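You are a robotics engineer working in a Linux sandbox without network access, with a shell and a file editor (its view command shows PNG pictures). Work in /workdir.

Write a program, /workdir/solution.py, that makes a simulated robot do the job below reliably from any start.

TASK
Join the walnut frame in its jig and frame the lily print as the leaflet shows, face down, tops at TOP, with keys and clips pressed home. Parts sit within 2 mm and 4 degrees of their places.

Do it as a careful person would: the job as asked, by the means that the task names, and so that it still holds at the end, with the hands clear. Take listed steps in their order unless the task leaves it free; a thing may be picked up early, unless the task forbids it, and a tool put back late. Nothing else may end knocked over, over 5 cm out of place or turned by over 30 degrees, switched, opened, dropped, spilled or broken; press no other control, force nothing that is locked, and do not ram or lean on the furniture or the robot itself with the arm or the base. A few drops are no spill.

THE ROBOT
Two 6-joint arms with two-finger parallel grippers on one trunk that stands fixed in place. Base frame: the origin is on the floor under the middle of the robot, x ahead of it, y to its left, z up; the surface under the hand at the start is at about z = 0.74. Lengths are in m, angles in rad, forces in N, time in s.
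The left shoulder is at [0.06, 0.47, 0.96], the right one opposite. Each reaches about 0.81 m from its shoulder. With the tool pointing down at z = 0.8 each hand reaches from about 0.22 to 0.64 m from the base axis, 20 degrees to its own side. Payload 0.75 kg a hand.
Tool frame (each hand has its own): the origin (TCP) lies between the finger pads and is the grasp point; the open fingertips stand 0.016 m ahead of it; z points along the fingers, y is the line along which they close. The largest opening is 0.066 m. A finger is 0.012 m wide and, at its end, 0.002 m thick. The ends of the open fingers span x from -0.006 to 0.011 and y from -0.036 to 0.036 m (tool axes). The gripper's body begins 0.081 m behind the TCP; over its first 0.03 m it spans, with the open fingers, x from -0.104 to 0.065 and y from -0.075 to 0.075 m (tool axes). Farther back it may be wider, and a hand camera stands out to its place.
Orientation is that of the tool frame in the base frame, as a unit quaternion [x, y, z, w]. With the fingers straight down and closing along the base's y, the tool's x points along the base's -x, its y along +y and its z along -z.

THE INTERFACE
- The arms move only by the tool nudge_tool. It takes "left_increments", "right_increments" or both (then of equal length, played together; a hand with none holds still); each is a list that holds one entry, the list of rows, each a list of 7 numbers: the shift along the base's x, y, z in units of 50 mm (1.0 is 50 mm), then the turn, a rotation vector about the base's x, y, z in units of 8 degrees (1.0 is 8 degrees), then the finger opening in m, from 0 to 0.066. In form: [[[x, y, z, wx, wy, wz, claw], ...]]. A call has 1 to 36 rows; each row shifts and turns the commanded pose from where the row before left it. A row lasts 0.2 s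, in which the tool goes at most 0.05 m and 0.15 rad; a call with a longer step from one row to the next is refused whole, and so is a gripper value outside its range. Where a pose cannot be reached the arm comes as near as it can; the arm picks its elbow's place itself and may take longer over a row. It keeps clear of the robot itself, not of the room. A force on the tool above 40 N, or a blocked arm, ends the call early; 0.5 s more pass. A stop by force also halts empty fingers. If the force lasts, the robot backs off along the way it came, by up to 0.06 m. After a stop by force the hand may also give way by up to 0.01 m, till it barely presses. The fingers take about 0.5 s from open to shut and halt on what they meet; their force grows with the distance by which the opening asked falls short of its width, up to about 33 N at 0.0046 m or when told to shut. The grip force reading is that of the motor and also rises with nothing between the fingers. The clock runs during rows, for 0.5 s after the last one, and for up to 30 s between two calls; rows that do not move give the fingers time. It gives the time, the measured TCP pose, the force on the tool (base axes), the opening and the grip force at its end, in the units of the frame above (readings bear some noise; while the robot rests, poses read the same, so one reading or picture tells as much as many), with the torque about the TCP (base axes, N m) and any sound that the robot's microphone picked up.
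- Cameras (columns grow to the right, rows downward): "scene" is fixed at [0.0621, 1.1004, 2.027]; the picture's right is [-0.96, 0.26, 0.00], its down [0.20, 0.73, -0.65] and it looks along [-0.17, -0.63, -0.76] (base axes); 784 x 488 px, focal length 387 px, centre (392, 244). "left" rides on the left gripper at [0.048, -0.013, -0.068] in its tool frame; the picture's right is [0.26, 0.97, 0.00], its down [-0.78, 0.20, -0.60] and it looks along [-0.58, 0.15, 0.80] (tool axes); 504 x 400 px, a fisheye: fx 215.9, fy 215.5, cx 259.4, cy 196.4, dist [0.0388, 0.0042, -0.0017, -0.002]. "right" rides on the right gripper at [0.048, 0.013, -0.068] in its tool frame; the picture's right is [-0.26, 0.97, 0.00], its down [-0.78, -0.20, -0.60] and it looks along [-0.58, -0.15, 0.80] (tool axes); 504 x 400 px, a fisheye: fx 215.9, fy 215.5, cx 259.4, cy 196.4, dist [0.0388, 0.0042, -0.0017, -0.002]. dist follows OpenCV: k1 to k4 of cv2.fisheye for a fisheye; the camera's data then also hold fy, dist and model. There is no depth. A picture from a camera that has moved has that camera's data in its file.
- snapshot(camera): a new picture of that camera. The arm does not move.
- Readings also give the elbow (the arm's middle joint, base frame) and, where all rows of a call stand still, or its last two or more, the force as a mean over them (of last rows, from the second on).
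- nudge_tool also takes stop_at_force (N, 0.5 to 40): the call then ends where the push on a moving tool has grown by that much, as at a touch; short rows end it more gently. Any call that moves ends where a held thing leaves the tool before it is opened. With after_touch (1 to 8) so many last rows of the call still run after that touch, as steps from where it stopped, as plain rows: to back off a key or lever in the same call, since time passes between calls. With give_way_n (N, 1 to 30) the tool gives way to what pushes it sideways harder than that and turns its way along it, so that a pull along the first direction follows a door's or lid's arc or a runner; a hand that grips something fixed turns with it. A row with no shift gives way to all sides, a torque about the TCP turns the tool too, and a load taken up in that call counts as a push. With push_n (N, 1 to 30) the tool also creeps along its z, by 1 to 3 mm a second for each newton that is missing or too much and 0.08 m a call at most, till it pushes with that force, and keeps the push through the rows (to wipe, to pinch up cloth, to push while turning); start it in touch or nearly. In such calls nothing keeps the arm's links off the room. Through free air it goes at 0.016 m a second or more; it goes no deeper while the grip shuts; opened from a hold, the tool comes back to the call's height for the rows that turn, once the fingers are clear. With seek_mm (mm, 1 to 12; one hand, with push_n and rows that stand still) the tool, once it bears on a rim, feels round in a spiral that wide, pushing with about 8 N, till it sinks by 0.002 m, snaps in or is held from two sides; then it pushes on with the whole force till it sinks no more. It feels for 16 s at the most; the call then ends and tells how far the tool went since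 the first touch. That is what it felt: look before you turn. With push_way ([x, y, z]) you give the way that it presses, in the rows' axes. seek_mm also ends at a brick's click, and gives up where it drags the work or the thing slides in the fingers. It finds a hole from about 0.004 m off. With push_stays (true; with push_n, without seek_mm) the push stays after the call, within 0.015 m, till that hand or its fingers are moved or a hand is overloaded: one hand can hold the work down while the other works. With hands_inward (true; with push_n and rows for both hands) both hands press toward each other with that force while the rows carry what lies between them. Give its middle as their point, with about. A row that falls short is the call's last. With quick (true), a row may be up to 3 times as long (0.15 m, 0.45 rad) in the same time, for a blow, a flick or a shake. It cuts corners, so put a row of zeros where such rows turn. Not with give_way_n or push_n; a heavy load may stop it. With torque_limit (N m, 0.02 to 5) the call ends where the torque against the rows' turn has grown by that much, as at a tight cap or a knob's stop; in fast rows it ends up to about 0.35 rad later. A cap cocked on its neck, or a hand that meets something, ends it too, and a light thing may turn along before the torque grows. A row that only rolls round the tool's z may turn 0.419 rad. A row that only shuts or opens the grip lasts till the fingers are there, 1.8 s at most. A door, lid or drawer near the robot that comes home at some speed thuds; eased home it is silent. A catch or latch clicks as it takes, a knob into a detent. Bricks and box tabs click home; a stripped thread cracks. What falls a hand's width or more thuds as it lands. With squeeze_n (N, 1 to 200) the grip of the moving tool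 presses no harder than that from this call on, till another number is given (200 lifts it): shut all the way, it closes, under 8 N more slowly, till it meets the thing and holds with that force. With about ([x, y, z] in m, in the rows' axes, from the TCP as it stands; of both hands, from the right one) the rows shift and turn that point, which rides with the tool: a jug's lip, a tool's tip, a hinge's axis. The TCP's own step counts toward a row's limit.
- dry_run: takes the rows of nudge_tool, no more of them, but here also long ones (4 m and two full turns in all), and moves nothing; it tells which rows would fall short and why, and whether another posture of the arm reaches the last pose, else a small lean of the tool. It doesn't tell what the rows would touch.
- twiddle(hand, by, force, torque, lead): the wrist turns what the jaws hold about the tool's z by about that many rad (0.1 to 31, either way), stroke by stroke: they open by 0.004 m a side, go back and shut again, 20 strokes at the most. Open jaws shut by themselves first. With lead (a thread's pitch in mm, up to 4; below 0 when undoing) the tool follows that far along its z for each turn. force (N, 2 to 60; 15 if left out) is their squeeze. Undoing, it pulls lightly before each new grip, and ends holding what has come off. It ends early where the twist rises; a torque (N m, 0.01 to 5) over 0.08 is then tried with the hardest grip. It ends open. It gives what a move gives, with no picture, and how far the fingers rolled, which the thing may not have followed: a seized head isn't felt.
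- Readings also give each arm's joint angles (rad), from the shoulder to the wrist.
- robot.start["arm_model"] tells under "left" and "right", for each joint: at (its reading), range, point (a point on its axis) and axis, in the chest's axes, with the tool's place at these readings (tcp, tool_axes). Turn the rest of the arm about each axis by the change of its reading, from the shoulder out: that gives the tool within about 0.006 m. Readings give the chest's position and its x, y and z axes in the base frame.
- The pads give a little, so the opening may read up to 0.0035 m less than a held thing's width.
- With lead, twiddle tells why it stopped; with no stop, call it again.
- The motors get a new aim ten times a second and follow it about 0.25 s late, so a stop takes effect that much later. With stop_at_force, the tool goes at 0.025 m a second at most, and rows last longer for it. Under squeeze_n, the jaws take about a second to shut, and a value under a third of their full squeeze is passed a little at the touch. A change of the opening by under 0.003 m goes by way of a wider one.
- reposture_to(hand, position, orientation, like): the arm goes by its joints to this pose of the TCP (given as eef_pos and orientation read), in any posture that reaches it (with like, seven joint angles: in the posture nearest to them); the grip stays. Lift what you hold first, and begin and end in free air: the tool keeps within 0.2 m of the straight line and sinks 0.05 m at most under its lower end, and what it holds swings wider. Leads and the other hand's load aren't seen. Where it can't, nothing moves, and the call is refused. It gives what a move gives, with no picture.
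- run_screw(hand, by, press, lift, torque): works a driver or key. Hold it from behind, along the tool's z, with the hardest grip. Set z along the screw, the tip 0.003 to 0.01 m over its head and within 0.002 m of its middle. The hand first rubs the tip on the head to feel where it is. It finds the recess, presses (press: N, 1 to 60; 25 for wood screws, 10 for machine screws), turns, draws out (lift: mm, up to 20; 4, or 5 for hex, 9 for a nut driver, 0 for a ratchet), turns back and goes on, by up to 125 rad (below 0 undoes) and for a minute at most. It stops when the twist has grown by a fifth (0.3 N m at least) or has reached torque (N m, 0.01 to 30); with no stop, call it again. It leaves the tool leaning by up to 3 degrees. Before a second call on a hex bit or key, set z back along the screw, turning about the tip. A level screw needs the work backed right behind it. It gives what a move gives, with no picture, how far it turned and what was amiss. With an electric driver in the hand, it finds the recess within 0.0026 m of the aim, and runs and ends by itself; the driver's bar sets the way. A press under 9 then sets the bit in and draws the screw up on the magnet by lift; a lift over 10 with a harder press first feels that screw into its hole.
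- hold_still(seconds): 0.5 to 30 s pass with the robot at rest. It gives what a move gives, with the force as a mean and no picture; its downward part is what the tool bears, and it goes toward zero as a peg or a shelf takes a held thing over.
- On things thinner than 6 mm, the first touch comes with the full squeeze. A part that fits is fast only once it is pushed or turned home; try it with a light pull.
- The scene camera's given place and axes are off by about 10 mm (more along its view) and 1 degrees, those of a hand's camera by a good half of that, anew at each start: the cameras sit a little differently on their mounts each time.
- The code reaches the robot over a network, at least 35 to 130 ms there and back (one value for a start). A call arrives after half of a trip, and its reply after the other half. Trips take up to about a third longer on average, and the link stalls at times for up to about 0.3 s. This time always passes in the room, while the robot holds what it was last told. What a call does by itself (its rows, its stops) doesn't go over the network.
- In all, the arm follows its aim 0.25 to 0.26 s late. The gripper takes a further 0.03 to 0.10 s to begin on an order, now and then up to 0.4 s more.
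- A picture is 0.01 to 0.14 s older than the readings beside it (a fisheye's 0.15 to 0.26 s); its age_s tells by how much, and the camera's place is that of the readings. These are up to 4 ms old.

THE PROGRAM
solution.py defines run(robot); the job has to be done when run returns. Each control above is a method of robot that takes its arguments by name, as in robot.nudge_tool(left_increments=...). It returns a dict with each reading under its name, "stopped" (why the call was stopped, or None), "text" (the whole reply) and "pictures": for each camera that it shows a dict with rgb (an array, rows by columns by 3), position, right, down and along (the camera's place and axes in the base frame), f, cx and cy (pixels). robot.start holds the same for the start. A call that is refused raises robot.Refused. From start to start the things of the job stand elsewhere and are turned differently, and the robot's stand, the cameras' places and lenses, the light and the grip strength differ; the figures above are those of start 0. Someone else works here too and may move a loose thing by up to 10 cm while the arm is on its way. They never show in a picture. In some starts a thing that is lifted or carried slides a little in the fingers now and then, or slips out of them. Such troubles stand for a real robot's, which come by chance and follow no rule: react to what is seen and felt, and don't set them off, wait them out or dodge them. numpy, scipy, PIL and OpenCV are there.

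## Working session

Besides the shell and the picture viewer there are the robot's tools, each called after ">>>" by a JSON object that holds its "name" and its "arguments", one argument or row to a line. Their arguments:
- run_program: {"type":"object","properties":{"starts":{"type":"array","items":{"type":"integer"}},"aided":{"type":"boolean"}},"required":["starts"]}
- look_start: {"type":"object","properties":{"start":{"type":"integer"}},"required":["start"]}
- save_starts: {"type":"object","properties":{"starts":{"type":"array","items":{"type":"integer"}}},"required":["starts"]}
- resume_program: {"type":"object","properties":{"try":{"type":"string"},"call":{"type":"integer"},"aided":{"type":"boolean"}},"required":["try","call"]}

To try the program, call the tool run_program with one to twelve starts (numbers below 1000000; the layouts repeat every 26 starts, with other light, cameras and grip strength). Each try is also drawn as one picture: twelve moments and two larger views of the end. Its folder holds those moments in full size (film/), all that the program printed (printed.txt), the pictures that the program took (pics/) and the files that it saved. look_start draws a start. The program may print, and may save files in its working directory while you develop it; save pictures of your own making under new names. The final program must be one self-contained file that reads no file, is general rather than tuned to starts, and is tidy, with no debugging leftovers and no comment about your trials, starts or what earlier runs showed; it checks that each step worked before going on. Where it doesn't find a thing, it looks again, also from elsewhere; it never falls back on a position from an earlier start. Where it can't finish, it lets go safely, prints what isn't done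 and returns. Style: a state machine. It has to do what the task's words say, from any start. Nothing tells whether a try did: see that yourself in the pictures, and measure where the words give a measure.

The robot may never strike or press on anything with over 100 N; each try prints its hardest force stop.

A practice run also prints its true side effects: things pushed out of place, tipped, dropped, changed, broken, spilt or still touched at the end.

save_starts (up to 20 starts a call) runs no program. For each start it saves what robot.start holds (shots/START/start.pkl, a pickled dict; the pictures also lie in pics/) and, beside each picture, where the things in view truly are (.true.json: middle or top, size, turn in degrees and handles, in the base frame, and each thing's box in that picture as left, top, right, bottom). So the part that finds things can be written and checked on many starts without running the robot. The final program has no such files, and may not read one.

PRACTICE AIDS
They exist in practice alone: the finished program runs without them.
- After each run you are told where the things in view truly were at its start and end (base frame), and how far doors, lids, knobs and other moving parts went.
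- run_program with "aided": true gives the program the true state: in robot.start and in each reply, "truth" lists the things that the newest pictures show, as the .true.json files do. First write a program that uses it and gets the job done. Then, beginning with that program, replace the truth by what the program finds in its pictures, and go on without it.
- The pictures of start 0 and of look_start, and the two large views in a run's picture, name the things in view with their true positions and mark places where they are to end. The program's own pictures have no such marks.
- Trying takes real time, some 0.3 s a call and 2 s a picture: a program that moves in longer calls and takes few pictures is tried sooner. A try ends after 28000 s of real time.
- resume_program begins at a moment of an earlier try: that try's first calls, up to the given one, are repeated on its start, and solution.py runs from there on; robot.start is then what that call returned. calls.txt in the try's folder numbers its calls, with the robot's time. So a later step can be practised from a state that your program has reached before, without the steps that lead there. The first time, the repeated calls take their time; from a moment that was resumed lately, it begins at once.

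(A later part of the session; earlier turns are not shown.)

>>> {"name": "run_program", "arguments": {
  "starts": [131,132,133,134,135,138,143,144,145,146,149,150]
}}

```text
start 131: the program ran to its end; ended at 1581 s after 859 calls; force stops 0; side effects: none; picture: runs/042_start131/film.png
truly, at the start (base frame, m): mitred rail middle [0.456, -0.275, 0.763], turned -171.0 degrees; mitred rail middle [0.54, -0.334, 0.763], turned 10.0 degrees; mitred rail middle [0.481, -0.489, 0.763], turned 104.0 degrees; mitred rail middle [0.632, -0.501, 0.759], turned -11.0 degrees; acrylic pane middle [0.547, 0.249, 0.831], turned -90.0 degrees; lily pond print middle [0.61, 0.249, 0.831], turned -90.0 degrees; hardboard back middle [0.676, 0.249, 0.831], turned -90.0 degrees; dovetail key middle [0.425, 0.369, 0.748], turned 121.0 degrees; retaining clip middle [0.488, 0.37, 0.749], turned 119.0 degrees; dovetail key middle [0.355, 0.304, 0.748], turned -57.0 degrees; retaining clip middle [0.478, 0.274, 0.761], turned -90.0 degrees; dovetail key middle [0.425, 0.256, 0.759], turned -131.0 degrees; retaining clip middle [0.478, 0.224, 0.761], turned -90.0 degrees; dovetail key middle [0.454, 0.126, 0.748], turned -27.0 degrees; retaining clip middle [0.5, 0.114, 0.747], turned -161.0 degrees; squaring jig middle [0.55, -0.066, 0.755], turned -90.0 degrees
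truly, at the end (base frame, m): mitred rail middle [0.54, -0.16, 0.769], turned -3.0 degrees; mitred rail middle [0.636, -0.075, 0.769], turned 87.0 degrees; mitred rail middle [0.455, -0.064, 0.769], turned -93.0 degrees; mitred rail middle [0.55, 0.021, 0.769], turned 177.0 degrees; hardboard back middle [0.545, -0.07, 0.78], turned -93.0 degrees; dovetail key middle [0.631, -0.166, 0.773], turned -4.0 degrees; retaining clip middle [0.631, -0.075, 0.783], turned 87.0 degrees; dovetail key middle [0.459, 0.027, 0.773], turned 177.0 degrees; dovetail key middle [0.449, -0.155, 0.773], turned -93.0 degrees; retaining clip middle [0.46, -0.064, 0.783], turned -93.0 degrees; dovetail key middle [0.642, 0.016, 0.773], turned -93.0 degrees; retaining clip middle [0.54, -0.155, 0.783], turned -3.0 degrees; moulding board middle [0.545, -0.363, 0.745], turned -80.0 degrees; sheet board middle [0.508, 0.252, 0.756], turned -89.0 degrees
In place: rail.
In place: rail.
In place: rail.
In place: rail.
Snapped home: key.
Snapped home: key.
Snapped home: key.
Snapped home: key.
In place: pane.
In place: print.
In place: back.
Snapped home: clip.
Snapped home: clip.
Snapped home: clip.
Setback: a part is not where it was.
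Snapped home: clip.

start 132: the program ran to its end; ended at 2029 s after 1149 calls; force stops 0; side effects: none; picture: runs/042_start132/film.png
truly, at the start (base frame, m): mitred rail middle [0.526, -0.293, 0.763], turned 162.0 degrees; mitred rail middle [0.536, -0.372, 0.763], turned -3.0 degrees; mitred rail middle [0.533, -0.432, 0.763], turned -3.0 degrees; mitred rail middle [0.553, -0.543, 0.758], turned -172.0 degrees; acrylic pane middle [0.554, 0.256, 0.831], turned -92.0 degrees; lily pond print middle [0.617, 0.254, 0.831], turned -92.0 degrees; hardboard back middle [0.684, 0.252, 0.831], turned -92.0 degrees; dovetail key middle [0.344, 0.373, 0.748], turned 148.0 degrees; retaining clip middle [0.504, 0.38, 0.747], turned -141.0 degrees; dovetail key middle [0.375, 0.285, 0.746], turned -83.0 degrees; retaining clip middle [0.487, 0.283, 0.761], turned -92.0 degrees; dovetail key middle [0.375, 0.224, 0.746], turned 81.0 degrees; retaining clip middle [0.485, 0.233, 0.761], turned -92.0 degrees; dovetail key middle [0.428, 0.15, 0.759], turned 99.0 degrees; retaining clip middle [0.514, 0.194, 0.761], turned 42.0 degrees; squaring jig middle [0.55, -0.066, 0.755], turned -90.0 degrees
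truly, at the end (base frame, m): mitred rail middle [0.543, -0.16, 0.769], turned -3.0 degrees; mitred rail middle [0.552, 0.021, 0.769], turned 177.0 degrees; mitred rail middle [0.457, -0.065, 0.769], turned -93.0 degrees; mitred rail middle [0.638, -0.074, 0.769], turned 87.0 degrees; lily pond print middle [0.547, -0.069, 0.776], turned -93.0 degrees; hardboard back middle [0.547, -0.07, 0.78], turned -93.0 degrees; dovetail key middle [0.46, 0.026, 0.773], turned -3.0 degrees; retaining clip middle [0.543, -0.155, 0.783], turned -3.0 degrees; retaining clip middle [0.552, 0.016, 0.783], turned 177.0 degrees; dovetail key middle [0.452, -0.156, 0.773], turned -93.0 degrees; retaining clip middle [0.462, -0.065, 0.783], turned -93.0 degrees; dovetail key middle [0.643, 0.017, 0.773], turned -92.0 degrees; retaining clip middle [0.633, -0.074, 0.783], turned 87.0 degrees; moulding board middle [0.535, -0.402, 0.745], turned -93.0 degrees; sheet board middle [0.514, 0.258, 0.756], turned -91.0 degrees
In place: rail.
In place: rail.
In place: rail.
In place: rail.
Snapped home: key.
Snapped home: key.
Snapped home: key.
Snapped home: key.
In place: pane.
In place: print.
In place: back.
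Snapped home: clip.
Setback: a part is not home.
Setback: a part is not home.
Snapped home: clip.
Snapped home: clip.
Snapped home: clip.
Snapped home: key.
Snapped home: key.
Snapped home: key.
Snapped home: key.
Snapped home: clip.
Setback: a part is not home.
Snapped home: clip.
Snapped home: clip.
Snapped home: clip.
Snapped home: key.
Snapped home: key.
Snapped home: key.
Snapped home: key.
Snapped home: clip.
Snapped home: clip.
Snapped home: clip.
Snapped home: clip.

start 133: the program ran to its end; ended at 1487 s after 799 calls; force stops 0; side effects: none; picture: runs/042_start133/film.png
truly, at the start (base frame, m): mitred rail middle [0.413, -0.274, 0.763], turned -2.0 degrees; mitred rail middle [0.411, -0.334, 0.763], turned -2.0 degrees; mitred rail middle [0.409, -0.394, 0.763], turned -2.0 degrees; mitred rail middle [0.452, -0.484, 0.763], turned 167.0 degrees; acrylic pane middle [0.459, 0.254, 0.831], turned -89.0 degrees; lily pond print middle [0.523, 0.255, 0.831], turned -89.0 degrees; hardboard back middle [0.589, 0.256, 0.831], turned -89.0 degrees; dovetail key middle [0.332, 0.328, 0.759], turned -44.0 degrees; retaining clip middle [0.419, 0.383, 0.745], turned 67.0 degrees; dovetail key middle [0.265, 0.267, 0.748], turned 143.0 degrees; retaining clip middle [0.391, 0.278, 0.761], turned -89.0 degrees; dovetail key middle [0.333, 0.228, 0.759], turned -44.0 degrees; retaining clip middle [0.345, 0.19, 0.758], turned 69.0 degrees; dovetail key middle [0.286, 0.108, 0.748], turned -139.0 degrees; retaining clip middle [0.347, 0.11, 0.747], turned -126.0 degrees; sheet board middle [0.458, 0.254, 0.756], turned -89.0 degrees
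truly, at the end (base frame, m): mitred rail middle [0.443, -0.168, 0.769], turned -1.0 degrees; mitred rail middle [0.536, -0.079, 0.769], turned 89.0 degrees; mitred rail middle [0.448, 0.013, 0.769], turned 179.0 degrees; mitred rail middle [0.355, -0.075, 0.769], turned -91.0 degrees; hardboard back middle [0.445, -0.078, 0.78], turned -91.0 degrees; dovetail key middle [0.356, 0.016, 0.773], turned 178.0 degrees; retaining clip middle [0.443, -0.163, 0.783], turned 0.0 degrees; dovetail key middle [0.535, -0.171, 0.773], turned 179.0 degrees; retaining clip middle [0.447, 0.008, 0.783], turned 179.0 degrees; dovetail key middle [0.352, -0.166, 0.773], turned -91.0 degrees; retaining clip middle [0.531, -0.079, 0.783], turned 89.0 degrees; dovetail key middle [0.539, 0.012, 0.773], turned -91.0 degrees; retaining clip middle [0.36, -0.075, 0.783], turned -91.0 degrees; moulding board middle [0.41, -0.364, 0.745], turned -92.0 degrees; sheet board middle [0.458, 0.254, 0.756], turned -89.0 degrees
In place: rail.
In place: rail.
In place: rail.
In place: rail.
Snapped home: key.
Snapped home: key.
Snapped home: key.
Snapped home: key.
In place: pane.
In place: print.
In place: back.
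Snapped home: clip.
Snapped home: clip.
Snapped home: clip.
Snapped home: clip.

start 134: the program ran to its end; ended at 1526 s after 833 calls; force stops 0; side effects: none; picture: runs/042_start134/film.png
truly, at the start (base frame, m): mitred rail middle [0.495, -0.241, 0.763], turned 0.0 degrees; mitred rail middle [0.501, -0.309, 0.763], turned -178.0 degrees; mitred rail middle [0.553, -0.499, 0.752], turned 13.0 degrees; mitred rail middle [0.57, -0.394, 0.763], turned 162.0 degrees; acrylic pane middle [0.497, 0.299, 0.831], turned -90.0 degrees; lily pond print middle [0.56, 0.299, 0.831], turned -90.0 degrees; hardboard back middle [0.626, 0.299, 0.831], turned -90.0 degrees; dovetail key middle [0.362, 0.42, 0.748], turned 24.0 degrees; retaining clip middle [0.37, 0.38, 0.758], turned 57.0 degrees; dovetail key middle [0.314, 0.345, 0.748], turned -143.0 degrees; retaining clip middle [0.428, 0.324, 0.761], turned -90.0 degrees; dovetail key middle [0.315, 0.247, 0.748], turned 153.0 degrees; retaining clip middle [0.428, 0.274, 0.761], turned -90.0 degrees; dovetail key middle [0.358, 0.193, 0.759], turned -115.0 degrees; retaining clip middle [0.481, 0.158, 0.745], turned 137.0 degrees; sheet board middle [0.495, 0.299, 0.756], turned -90.0 degrees
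truly, at the end (base frame, m): mitred rail middle [0.587, -0.049, 0.769], turned 89.0 degrees; mitred rail middle [0.495, -0.138, 0.769], turned 0.0 degrees; mitred rail middle [0.497, 0.042, 0.769], turned 180.0 degrees; mitred rail middle [0.406, -0.047, 0.769], turned -91.0 degrees; hardboard back middle [0.495, -0.049, 0.78], turned -91.0 degrees; dovetail key middle [0.587, -0.14, 0.773], turned 0.0 degrees; retaining clip middle [0.582, -0.049, 0.783], turned 90.0 degrees; dovetail key middle [0.405, 0.044, 0.773], turned 179.0 degrees; retaining clip middle [0.411, -0.047, 0.783], turned -91.0 degrees; dovetail key middle [0.404, -0.139, 0.773], turned 90.0 degrees; retaining clip middle [0.497, 0.037, 0.783], turned 179.0 degrees; dovetail key middle [0.588, 0.043, 0.773], turned 89.0 degrees; retaining clip middle [0.495, -0.133, 0.783], turned -1.0 degrees; moulding board middle [0.495, -0.331, 0.745], turned -90.0 degrees; sheet board middle [0.496, 0.299, 0.756], turned -90.0 degrees
In place: rail.
In place: rail.
Setback: a part has been moved.
In place: rail.
Setback: a part is not where it was.
In place: rail.
Snapped home: key.
Snapped home: key.
Snapped home: key.
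Snapped home: key.
In place: pane.
In place: print.
In place: back.
Snapped home: clip.
Snapped home: clip.
Snapped home: clip.
Snapped home: clip.

start 135: the program ran to its end; ended at 1842 s after 1022 calls; force stops 0; side effects: none; picture: runs/042_start135/film.png
truly, at the start (base frame, m): mitred rail middle [0.603, -0.262, 0.763], turned 6.0 degrees; mitred rail middle [0.609, -0.321, 0.763], turned 6.0 degrees; mitred rail middle [0.616, -0.381, 0.763], turned 6.0 degrees; mitred rail middle [0.532, -0.561, 0.752], turned -158.0 degrees; acrylic pane middle [0.547, 0.249, 0.831], turned -90.0 degrees; lily pond print middle [0.61, 0.249, 0.831], turned -90.0 degrees; hardboard back middle [0.676, 0.249, 0.831], turned -90.0 degrees; dovetail key middle [0.427, 0.396, 0.748], turned 18.0 degrees; retaining clip middle [0.518, 0.332, 0.756], turned 2.0 degrees; dovetail key middle [0.346, 0.3, 0.748], turned 134.0 degrees; retaining clip middle [0.479, 0.274, 0.761], turned -90.0 degrees; dovetail key middle [0.344, 0.224, 0.748], turned 169.0 degrees; retaining clip middle [0.479, 0.224, 0.761], turned -90.0 degrees; dovetail key middle [0.366, 0.186, 0.748], turned 111.0 degrees; retaining clip middle [0.509, 0.163, 0.758], turned 179.0 degrees; sheet board middle [0.545, 0.249, 0.756], turned -90.0 degrees
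truly, at the end (base frame, m): mitred rail middle [0.538, -0.161, 0.769], turned -4.0 degrees; mitred rail middle [0.634, -0.076, 0.769], turned 86.0 degrees; mitred rail middle [0.55, 0.02, 0.769], turned 176.0 degrees; mitred rail middle [0.454, -0.065, 0.769], turned -94.0 degrees; hardboard back middle [0.543, -0.071, 0.78], turned -94.0 degrees; dovetail key middle [0.447, -0.156, 0.773], turned 86.0 degrees; retaining clip middle [0.459, -0.065, 0.783], turned -93.0 degrees; dovetail key middle [0.459, 0.027, 0.773], turned -5.0 degrees; retaining clip middle [0.629, -0.076, 0.783], turned 86.0 degrees; dovetail key middle [0.63, -0.167, 0.773], turned 177.0 degrees; dovetail key middle [0.641, 0.015, 0.773], turned -94.0 degrees; retaining clip middle [0.539, -0.156, 0.783], turned -4.0 degrees; sheet board middle [0.507, 0.25, 0.756], turned -89.0 degrees; moulding board middle [0.613, -0.351, 0.745], turned -84.0 degrees
In place: rail.
In place: rail.
In place: rail.
In place: rail.
Snapped home: key.
Snapped home: key.
Snapped home: key.
Snapped home: key.
In place: pane.
In place: print.
In place: back.
Snapped home: clip.
Snapped home: clip.
Snapped home: clip.
Setback: the fingers did not close on a part as expected.
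Setback: the fingers did not close on a part as expected.
Setback: a part has slid too far in the fingers.
Snapped home: clip.

start 138: the program ran to its end; ended at 1718 s after 949 calls; force stops 0; side effects: none; picture: runs/042_start138/film.png
truly, at the start (base frame, m): mitred rail middle [0.505, -0.294, 0.763], turned 166.0 degrees; mitred rail middle [0.579, -0.363, 0.763], turned -10.0 degrees; mitred rail middle [0.602, -0.438, 0.763], turned -11.0 degrees; mitred rail middle [0.512, -0.534, 0.758], turned -178.0 degrees; acrylic pane middle [0.547, 0.249, 0.831], turned -90.0 degrees; lily pond print middle [0.61, 0.249, 0.831], turned -90.0 degrees; hardboard back middle [0.676, 0.249, 0.831], turned -90.0 degrees; dovetail key middle [0.346, 0.327, 0.748], turned -163.0 degrees; retaining clip middle [0.438, 0.315, 0.758], turned -150.0 degrees; dovetail key middle [0.351, 0.288, 0.748], turned 104.0 degrees; retaining clip middle [0.478, 0.274, 0.761], turned -90.0 degrees; dovetail key middle [0.358, 0.249, 0.748], turned -105.0 degrees; retaining clip middle [0.478, 0.224, 0.761], turned -90.0 degrees; dovetail key middle [0.348, 0.125, 0.748], turned 23.0 degrees; retaining clip middle [0.516, 0.156, 0.758], turned -51.0 degrees; squaring jig middle [0.55, -0.066, 0.755], turned -90.0 degrees
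truly, at the end (base frame, m): mitred rail middle [0.543, -0.16, 0.769], turned -3.0 degrees; mitred rail middle [0.638, -0.074, 0.769], turned 87.0 degrees; mitred rail middle [0.457, -0.065, 0.769], turned -93.0 degrees; mitred rail middle [0.552, 0.021, 0.769], turned 177.0 degrees; hardboard back middle [0.546, -0.07, 0.78], turned -93.0 degrees; dovetail key middle [0.643, 0.017, 0.773], turned -93.0 degrees; retaining clip middle [0.543, -0.155, 0.783], turned -3.0 degrees; dovetail key middle [0.451, -0.157, 0.773], turned -92.0 degrees; retaining clip middle [0.462, -0.066, 0.783], turned -93.0 degrees; dovetail key middle [0.46, 0.026, 0.773], turned -3.0 degrees; retaining clip middle [0.552, 0.016, 0.783], turned 178.0 degrees; retaining clip middle [0.633, -0.074, 0.783], turned 87.0 degrees; moulding board middle [0.574, -0.392, 0.745], turned -100.0 degrees; sheet board middle [0.507, 0.251, 0.756], turned -89.0 degrees
In place: rail.
In place: rail.
In place: rail.
In place: rail.
Setback: a part is not where it was.
Snapped home: key.
Snapped home: key.
Snapped home: key.
Snapped home: key.
In place: pane.
In place: print.
In place: back.
Snapped home: clip.
Snapped home: clip.
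Snapped home: clip.
Snapped home: clip.
Snapped home: key.
Snapped home: key.
Snapped home: key.
Snapped home: key.
Snapped home: clip.
Snapped home: clip.
Snapped home: clip.
Snapped home: clip.

start 143: the program ran to its end; ended at 1665 s after 936 calls; force stops 0; side effects: none; picture: runs/042_start143/film.png
truly, at the start (base frame, m): mitred rail middle [0.441, -0.281, 0.763], turned -1.0 degrees; mitred rail middle [0.611, -0.329, 0.763], turned 9.0 degrees; mitred rail middle [0.498, -0.406, 0.763], turned 8.0 degrees; mitred rail middle [0.558, -0.521, 0.76], turned -38.0 degrees; acrylic pane middle [0.503, 0.25, 0.831], turned -87.0 degrees; lily pond print middle [0.566, 0.254, 0.831], turned -87.0 degrees; hardboard back middle [0.633, 0.257, 0.831], turned -87.0 degrees; dovetail key middle [0.344, 0.405, 0.748], turned 50.0 degrees; retaining clip middle [0.412, 0.419, 0.745], turned -145.0 degrees; dovetail key middle [0.375, 0.268, 0.759], turned -42.0 degrees; retaining clip middle [0.459, 0.297, 0.761], turned 124.0 degrees; dovetail key middle [0.378, 0.218, 0.759], turned -42.0 degrees; retaining clip middle [0.472, 0.21, 0.756], turned -20.0 degrees; dovetail key middle [0.34, 0.133, 0.748], turned 26.0 degrees; retaining clip middle [0.48, 0.163, 0.758], turned -154.0 degrees; sheet board middle [0.501, 0.25, 0.756], turned -87.0 degrees
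truly, at the end (base frame, m): mitred rail middle [0.488, -0.159, 0.769], turned -3.0 degrees; mitred rail middle [0.584, -0.074, 0.769], turned 87.0 degrees; mitred rail middle [0.498, 0.022, 0.769], turned 177.0 degrees; mitred rail middle [0.403, -0.064, 0.769], turned -93.0 degrees; hardboard back middle [0.492, -0.069, 0.78], turned -93.0 degrees; dovetail key middle [0.397, -0.155, 0.773], turned -93.0 degrees; retaining clip middle [0.489, -0.154, 0.783], turned -5.0 degrees; dovetail key middle [0.407, 0.027, 0.773], turned 177.0 degrees; retaining clip middle [0.498, 0.017, 0.783], turned 177.0 degrees; dovetail key middle [0.589, 0.018, 0.773], turned 87.0 degrees; retaining clip middle [0.579, -0.073, 0.783], turned 87.0 degrees; dovetail key middle [0.58, -0.165, 0.773], turned -3.0 degrees; retaining clip middle [0.408, -0.064, 0.783], turned -92.0 degrees; moulding board middle [0.494, -0.376, 0.745], turned -82.0 degrees; sheet board middle [0.501, 0.25, 0.756], turned -87.0 degrees
In place: rail.
In place: rail.
In place: rail.
In place: rail.
Snapped home: key.
Snapped home: key.
Snapped home: key.
Setback: a part is not where it was.
Snapped home: key.
In place: pane.
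In place: print.
In place: back.
Snapped home: clip.
Snapped home: clip.
Setback: a part has slid too far in the fingers.
Snapped home: clip.
Snapped home: clip.

start 144: the program ran to its end; ended at 1913 s after 1028 calls; force stops 0; side effects: none; picture: runs/042_start144/film.png
truly, at the start (base frame, m): mitred rail middle [0.521, -0.275, 0.763], turned -7.0 degrees; mitred rail middle [0.514, -0.334, 0.763], turned -7.0 degrees; mitred rail middle [0.506, -0.394, 0.763], turned -7.0 degrees; mitred rail middle [0.566, -0.484, 0.763], turned 9.0 degrees; acrylic pane middle [0.547, 0.249, 0.831], turned -90.0 degrees; lily pond print middle [0.61, 0.249, 0.831], turned -90.0 degrees; hardboard back middle [0.676, 0.249, 0.831], turned -90.0 degrees; dovetail key middle [0.339, 0.325, 0.748], turned -132.0 degrees; retaining clip middle [0.477, 0.361, 0.753], turned -2.0 degrees; dovetail key middle [0.369, 0.287, 0.746], turned 62.0 degrees; retaining clip middle [0.478, 0.274, 0.761], turned -90.0 degrees; dovetail key middle [0.355, 0.207, 0.748], turned -157.0 degrees; retaining clip middle [0.478, 0.224, 0.761], turned -90.0 degrees; dovetail key middle [0.405, 0.096, 0.748], turned -122.0 degrees; retaining clip middle [0.519, 0.16, 0.756], turned -176.0 degrees; sheet board middle [0.545, 0.249, 0.756], turned -90.0 degrees
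truly, at the end (base frame, m): mitred rail middle [0.54, -0.16, 0.769], turned -3.0 degrees; mitred rail middle [0.635, -0.074, 0.769], turned 87.0 degrees; mitred rail middle [0.549, 0.021, 0.769], turned 177.0 degrees; mitred rail middle [0.454, -0.064, 0.769], turned -93.0 degrees; lily pond print middle [0.544, -0.069, 0.776], turned -93.0 degrees; hardboard back middle [0.544, -0.07, 0.78], turned -93.0 degrees; dovetail key middle [0.458, 0.027, 0.773], turned -3.0 degrees; retaining clip middle [0.459, -0.065, 0.783], turned -93.0 degrees; dovetail key middle [0.448, -0.156, 0.773], turned 86.0 degrees; retaining clip middle [0.549, 0.016, 0.783], turned 177.0 degrees; dovetail key middle [0.641, 0.017, 0.773], turned 87.0 degrees; retaining clip middle [0.63, -0.074, 0.783], turned 86.0 degrees; moulding board middle [0.51, -0.364, 0.745], turned -97.0 degrees; sheet board middle [0.506, 0.251, 0.756], turned -89.0 degrees
In place: rail.
In place: rail.
In place: rail.
In place: rail.
Snapped home: key.
Snapped home: key.
Setback: a part is not where it was.
Snapped home: key.
Snapped home: key.
In place: pane.
In place: print.
In place: back.
Snapped home: clip.
Setback: a part is not home.
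Setback: a part is not home.
In place: clip.
Snapped home: clip.
Setback: the fingers have met something on their way to a part.
Setback: a part is not home.
Snapped home: clip.

start 145: the program ran to its end; ended at 1706 s after 924 calls; force stops 0; side effects: none; picture: runs/042_start145/film.png
truly, at the start (base frame, m): mitred rail middle [0.51, -0.28, 0.763], turned 6.0 degrees; mitred rail middle [0.516, -0.339, 0.763], turned 6.0 degrees; mitred rail middle [0.522, -0.399, 0.763], turned 6.0 degrees; mitred rail middle [0.528, -0.541, 0.759], turned -103.0 degrees; acrylic pane middle [0.497, 0.249, 0.831], turned -90.0 degrees; lily pond print middle [0.56, 0.249, 0.831], turned -90.0 degrees; hardboard back middle [0.626, 0.249, 0.831], turned -90.0 degrees; dovetail key middle [0.315, 0.369, 0.748], turned 104.0 degrees; retaining clip middle [0.406, 0.425, 0.745], turned -94.0 degrees; dovetail key middle [0.315, 0.262, 0.748], turned 84.0 degrees; retaining clip middle [0.428, 0.274, 0.761], turned -90.0 degrees; dovetail key middle [0.37, 0.224, 0.759], turned -45.0 degrees; retaining clip middle [0.428, 0.224, 0.761], turned -90.0 degrees; dovetail key middle [0.364, 0.163, 0.759], turned 142.0 degrees; retaining clip middle [0.466, 0.186, 0.758], turned -90.0 degrees; squaring jig middle [0.5, -0.066, 0.755], turned -90.0 degrees
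truly, at the end (base frame, m): mitred rail middle [0.587, -0.074, 0.769], turned 87.0 degrees; mitred rail middle [0.492, -0.16, 0.769], turned -3.0 degrees; mitred rail middle [0.501, 0.02, 0.769], turned 177.0 degrees; mitred rail middle [0.406, -0.066, 0.769], turned -93.0 degrees; hardboard back middle [0.496, -0.07, 0.78], turned -93.0 degrees; dovetail key middle [0.401, -0.157, 0.773], turned -93.0 degrees; retaining clip middle [0.411, -0.066, 0.783], turned -92.0 degrees; dovetail key middle [0.41, 0.026, 0.773], turned 177.0 degrees; retaining clip middle [0.501, 0.015, 0.783], turned 177.0 degrees; dovetail key middle [0.592, 0.017, 0.773], turned 87.0 degrees; retaining clip middle [0.493, -0.155, 0.783], turned -2.0 degrees; moulding board middle [0.519, -0.369, 0.745], turned -84.0 degrees; sheet board middle [0.495, 0.249, 0.756], turned -90.0 degrees
In place: rail.
In place: rail.
In place: rail.
In place: rail.
Snapped home: key.
Snapped home: key.
Snapped home: key.
Snapped home: key.
In place: pane.
In place: print.
In place: back.
Snapped home: clip.
Snapped home: clip.
Snapped home: clip.
Snapped home: clip.
Snapped home: key.
Snapped home: key.
Snapped home: key.
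Snapped home: key.
Snapped home: clip.
Snapped home: clip.
Snapped home: clip.
Snapped home: clip.

start 146: the program ran to its end; ended at 1521 s after 854 calls; force stops 0; side effects: none; picture: runs/042_start146/film.png
truly, at the start (base frame, m): mitred rail middle [0.496, -0.275, 0.763], turned 5.0 degrees; mitred rail middle [0.501, -0.334, 0.763], turned 5.0 degrees; mitred rail middle [0.507, -0.394, 0.763], turned 5.0 degrees; mitred rail middle [0.603, -0.474, 0.763], turned 177.0 degrees; acrylic pane middle [0.547, 0.249, 0.831], turned -90.0 degrees; lily pond print middle [0.61, 0.249, 0.831], turned -90.0 degrees; hardboard back middle [0.676, 0.249, 0.831], turned -90.0 degrees; dovetail key middle [0.381, 0.415, 0.748], turned -72.0 degrees; retaining clip middle [0.44, 0.426, 0.747], turned -18.0 degrees; dovetail key middle [0.368, 0.294, 0.748], turned -28.0 degrees; retaining clip middle [0.478, 0.274, 0.761], turned -90.0 degrees; dovetail key middle [0.378, 0.249, 0.748], turned 88.0 degrees; retaining clip middle [0.478, 0.224, 0.761], turned -90.0 degrees; dovetail key middle [0.366, 0.156, 0.748], turned -146.0 degrees; retaining clip middle [0.478, 0.174, 0.761], turned -90.0 degrees; sheet board middle [0.545, 0.249, 0.756], turned -90.0 degrees
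truly, at the end (base frame, m): mitred rail middle [0.541, -0.161, 0.769], turned -3.0 degrees; mitred rail middle [0.637, -0.076, 0.769], turned 87.0 degrees; mitred rail middle [0.456, -0.066, 0.769], turned -93.0 degrees; mitred rail middle [0.551, 0.019, 0.769], turned 177.0 degrees; lily pond print middle [0.546, -0.071, 0.776], turned -93.0 degrees; hardboard back middle [0.546, -0.071, 0.78], turned -93.0 degrees; dovetail key middle [0.643, 0.016, 0.773], turned -93.0 degrees; dovetail key middle [0.46, 0.025, 0.773], turned 177.0 degrees; retaining clip middle [0.551, 0.014, 0.783], turned 178.0 degrees; dovetail key middle [0.45, -0.157, 0.773], turned 88.0 degrees; retaining clip middle [0.461, -0.066, 0.783], turned -93.0 degrees; dovetail key middle [0.633, -0.167, 0.773], turned 177.0 degrees; retaining clip middle [0.632, -0.075, 0.783], turned 87.0 degrees; moulding board middle [0.504, -0.364, 0.745], turned -85.0 degrees; sheet board middle [0.508, 0.252, 0.756], turned -89.0 degrees
In place: rail.
In place: rail.
In place: rail.
In place: rail.
Snapped home: key.
Snapped home: key.
Snapped home: key.
Snapped home: key.
In place: pane.
In place: print.
In place: back.
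Snapped home: clip.
Snapped home: clip.
Snapped home: clip.
Snapped home: clip.

start 149: the program ran to its end; ended at 1554 s after 861 calls; force stops 0; side effects: none; picture: runs/042_start149/film.png
truly, at the start (base frame, m): mitred rail middle [0.548, -0.323, 0.763], turned -4.0 degrees; mitred rail middle [0.532, -0.585, 0.752], turned 174.0 degrees; mitred rail middle [0.54, -0.443, 0.763], turned -4.0 degrees; mitred rail middle [0.536, -0.503, 0.763], turned -4.0 degrees; acrylic pane middle [0.547, 0.199, 0.831], turned -90.0 degrees; lily pond print middle [0.61, 0.199, 0.831], turned -90.0 degrees; hardboard back middle [0.676, 0.199, 0.831], turned -90.0 degrees; dovetail key middle [0.377, 0.346, 0.748], turned 49.0 degrees; retaining clip middle [0.478, 0.274, 0.761], turned -90.0 degrees; dovetail key middle [0.367, 0.241, 0.746], turned -76.0 degrees; retaining clip middle [0.507, 0.208, 0.761], turned 88.0 degrees; dovetail key middle [0.397, 0.192, 0.759], turned 155.0 degrees; retaining clip middle [0.478, 0.174, 0.761], turned -90.0 degrees; dovetail key middle [0.444, 0.107, 0.759], turned -30.0 degrees; retaining clip middle [0.516, 0.096, 0.756], turned 139.0 degrees; squaring jig middle [0.55, -0.116, 0.755], turned -90.0 degrees
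truly, at the end (base frame, m): mitred rail middle [0.635, -0.126, 0.769], turned 88.0 degrees; mitred rail middle [0.54, -0.212, 0.769], turned -2.0 degrees; mitred rail middle [0.548, -0.031, 0.769], turned 178.0 degrees; mitred rail middle [0.454, -0.118, 0.769], turned -92.0 degrees; acrylic pane middle [0.544, -0.122, 0.773], turned -92.0 degrees; lily pond print middle [0.544, -0.122, 0.776], turned -92.0 degrees; hardboard back middle [0.544, -0.122, 0.78], turned -92.0 degrees; dovetail key middle [0.457, -0.026, 0.773], turned 178.0 degrees; retaining clip middle [0.548, -0.036, 0.783], turned 178.0 degrees; retaining clip middle [0.459, -0.118, 0.783], turned -91.0 degrees; retaining clip middle [0.54, -0.207, 0.783], turned -2.0 degrees; dovetail key middle [0.632, -0.217, 0.773], turned 178.0 degrees; retaining clip middle [0.63, -0.125, 0.783], turned 86.0 degrees; moulding board middle [0.542, -0.413, 0.745], turned -94.0 degrees; sheet board middle [0.507, 0.203, 0.756], turned -89.0 degrees
Setback: a part has been moved.
In place: rail.
In place: rail.
In place: rail.
Setback: a part is not where it was.
In place: rail.
Snapped home: key.
Snapped home: key.
Snapped home: key.
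Snapped home: key.
In place: pane.
In place: print.
In place: back.
Snapped home: clip.
Snapped home: clip.
Snapped home: clip.
Snapped home: clip.

start 150: the program ran to its end; ended at 1861 s after 1001 calls; force stops 0; side effects: none; picture: runs/042_start150/film.png
truly, at the start (base frame, m): mitred rail middle [0.511, -0.281, 0.763], turned -169.0 degrees; mitred rail middle [0.467, -0.377, 0.763], turned 22.0 degrees; mitred rail middle [0.489, -0.433, 0.763], turned 22.0 degrees; mitred rail middle [0.557, -0.532, 0.758], turned 32.0 degrees; acrylic pane middle [0.447, 0.249, 0.831], turned -90.0 degrees; lily pond print middle [0.51, 0.249, 0.831], turned -90.0 degrees; hardboard back middle [0.576, 0.249, 0.831], turned -90.0 degrees; dovetail key middle [0.338, 0.375, 0.748], turned 4.0 degrees; retaining clip middle [0.4, 0.388, 0.747], turned -180.0 degrees; dovetail key middle [0.275, 0.269, 0.748], turned 97.0 degrees; retaining clip middle [0.418, 0.279, 0.758], turned 160.0 degrees; dovetail key middle [0.307, 0.221, 0.759], turned 156.0 degrees; retaining clip middle [0.378, 0.224, 0.761], turned -90.0 degrees; dovetail key middle [0.265, 0.181, 0.748], turned 128.0 degrees; retaining clip middle [0.401, 0.165, 0.761], turned 78.0 degrees; sheet board middle [0.445, 0.249, 0.756], turned -90.0 degrees
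truly, at the end (base frame, m): mitred rail middle [0.538, -0.072, 0.769], turned 89.0 degrees; mitred rail middle [0.45, 0.021, 0.769], turned 179.0 degrees; mitred rail middle [0.358, -0.068, 0.769], turned -91.0 degrees; mitred rail middle [0.446, -0.16, 0.769], turned -1.0 degrees; lily pond print middle [0.448, -0.069, 0.776], turned -91.0 degrees; hardboard back middle [0.448, -0.07, 0.78], turned -91.0 degrees; dovetail key middle [0.358, 0.024, 0.773], turned 179.0 degrees; retaining clip middle [0.45, 0.016, 0.783], turned 179.0 degrees; dovetail key middle [0.538, -0.163, 0.773], turned 179.0 degrees; retaining clip middle [0.533, -0.072, 0.783], turned 89.0 degrees; retaining clip middle [0.363, -0.068, 0.783], turned -91.0 degrees; dovetail key middle [0.355, -0.159, 0.773], turned 89.0 degrees; retaining clip middle [0.446, -0.155, 0.783], turned -1.0 degrees; moulding board middle [0.478, -0.405, 0.745], turned -68.0 degrees; sheet board middle [0.445, 0.248, 0.756], turned -90.0 degrees
In place: rail.
In place: rail.
In place: rail.
In place: rail.
Setback: a part is not home.
Setback: there is no way to take hold of a part.
Setback: there is no way to take hold of a part.
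Snapped home: key.
Setback: there is no way to take hold of a part.
Snapped home: key.
Snapped home: key.
Snapped home: key.
In place: pane.
In place: print.
In place: back.
Setback: a part is not home.
Snapped home: clip.
Setback: a part is not home.
Snapped home: clip.
Setback: the fingers did not close on a part as expected.
Snapped home: clip.
Setback: the fingers did not close on a part as expected.
Setback: the fingers did not close on a part as expected.
Snapped home: clip.
```

```bash
cd /workdir; cat > pr.py <<'E'
import sys,glob,re
for d in sorted(glob.glob('/workdir/runs/%s_*'%sys.argv[1]),key=lambda s:int(s.split('start')[1])):
    o=[]
    for l in open(d+'/printed.txt'):
        l=l.strip()
        if l.startswith('In place'): o.append(l.split()[-1][:-1])
        elif l.startswith('Snapped'): o.append(l.split()[-1][:-1].upper())
        else: o.append('['+l.replace('Setback: ','')[:90]+']')
    print(d.split('start')[1],' '.join(o))
E
python3 pr.py 042
```

```text
131 rail rail rail rail KEY KEY KEY KEY pane print back CLIP CLIP CLIP [a part is not where it was.] CLIP
132 rail rail rail rail KEY KEY KEY KEY pane print back CLIP [a part is not home.] [a part is not home.] CLIP CLIP CLIP KEY KEY KEY KEY CLIP [a part is not home.] CLIP CLIP CLIP KEY KEY KEY KEY CLIP CLIP CLIP CLIP
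133 rail rail rail rail KEY KEY KEY KEY pane print back CLIP CLIP CLIP CLIP
134 rail rail [a part has been moved.] rail [a part is not where it was.] rail KEY KEY KEY KEY pane print back CLIP CLIP CLIP CLIP
135 rail rail rail rail KEY KEY KEY KEY pane print back CLIP CLIP CLIP [the fingers did not close on a part as expected.] [the fingers did not close on a part as expected.] [a part has slid too far in the fingers.] CLIP
138 rail rail rail rail [a part is not where it was.] KEY KEY KEY KEY pane print back CLIP CLIP CLIP CLIP KEY KEY KEY KEY CLIP CLIP CLIP CLIP
143 rail rail rail rail KEY KEY KEY [a part is not where it was.] KEY pane print back CLIP CLIP [a part has slid too far in the fingers.] CLIP CLIP
144 rail rail rail rail KEY KEY [a part is not where it was.] KEY KEY pane print back CLIP [a part is not home.] [a part is not home.] clip CLIP [the fingers have met something on their way to a part.] [a part is not home.] CLIP
145 rail rail rail rail KEY KEY KEY KEY pane print back CLIP CLIP CLIP CLIP KEY KEY KEY KEY CLIP CLIP CLIP CLIP
146 rail rail rail rail KEY KEY KEY KEY pane print back CLIP CLIP CLIP CLIP
149 [a part has been moved.] rail rail rail [a part is not where it was.] rail KEY KEY KEY KEY pane print back CLIP CLIP CLIP CLIP
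150 rail rail rail rail [a part is not home.] [there is no way to take hold of a part.] [there is no way to take hold of a part.] KEY [there is no way to take hold of a part.] KEY KEY KEY pane print back [a part is not home.] CLIP [a part is not home.] CLIP [the fingers did not close on a part as expected.] CLIP [the fingers did not close on a part as expected.] [the fingers did not close on a part as expected.] CLIP
```

```bash
cd /workdir; ls runs/042_start131/film runs/042_start131/pics | tail -22 | tr '\n' ' '; cat > mont.py <<'E'
import sys,glob,cv2,numpy as np
ims=[]
for d in sorted(glob.glob('runs/%s_*'%sys.argv[1])):
    f=sorted(glob.glob(d+'/pics/*right*.png'),key=lambda s:int(s.split('/')[-1].split('_')[0]))[-1]
    im=cv2.imread(f)[40:300,110:410];im=cv2.resize(im,None,fx=1.6,fy=1.6,interpolation=cv2.INTER_CUBIC)
    cv2.putText(im,d.split('start')[1],(5,22),0,.7,(0,255,0),2);ims.append(im)
while len(ims)%4: ims.append(ims[0]*0)
cv2.imwrite('v/ends.png',np.vstack([np.hstack(ims[i:i+4]) for i in range(0,len(ims),4)]))
E
python3 mont.py 042
```

```text
847_right.json 847_right.png 852_right.json 852_right.png 854_right.json 854_right.png 856_right.json 856_right.png 859_right.json 859_right.png 867_right.json 867_right.png 879_right.json 879_right.png 881_right.json 881_right.png 883_right.json 883_right.png 897_right.json 897_right.png 920_right.json 920_right.png 
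```

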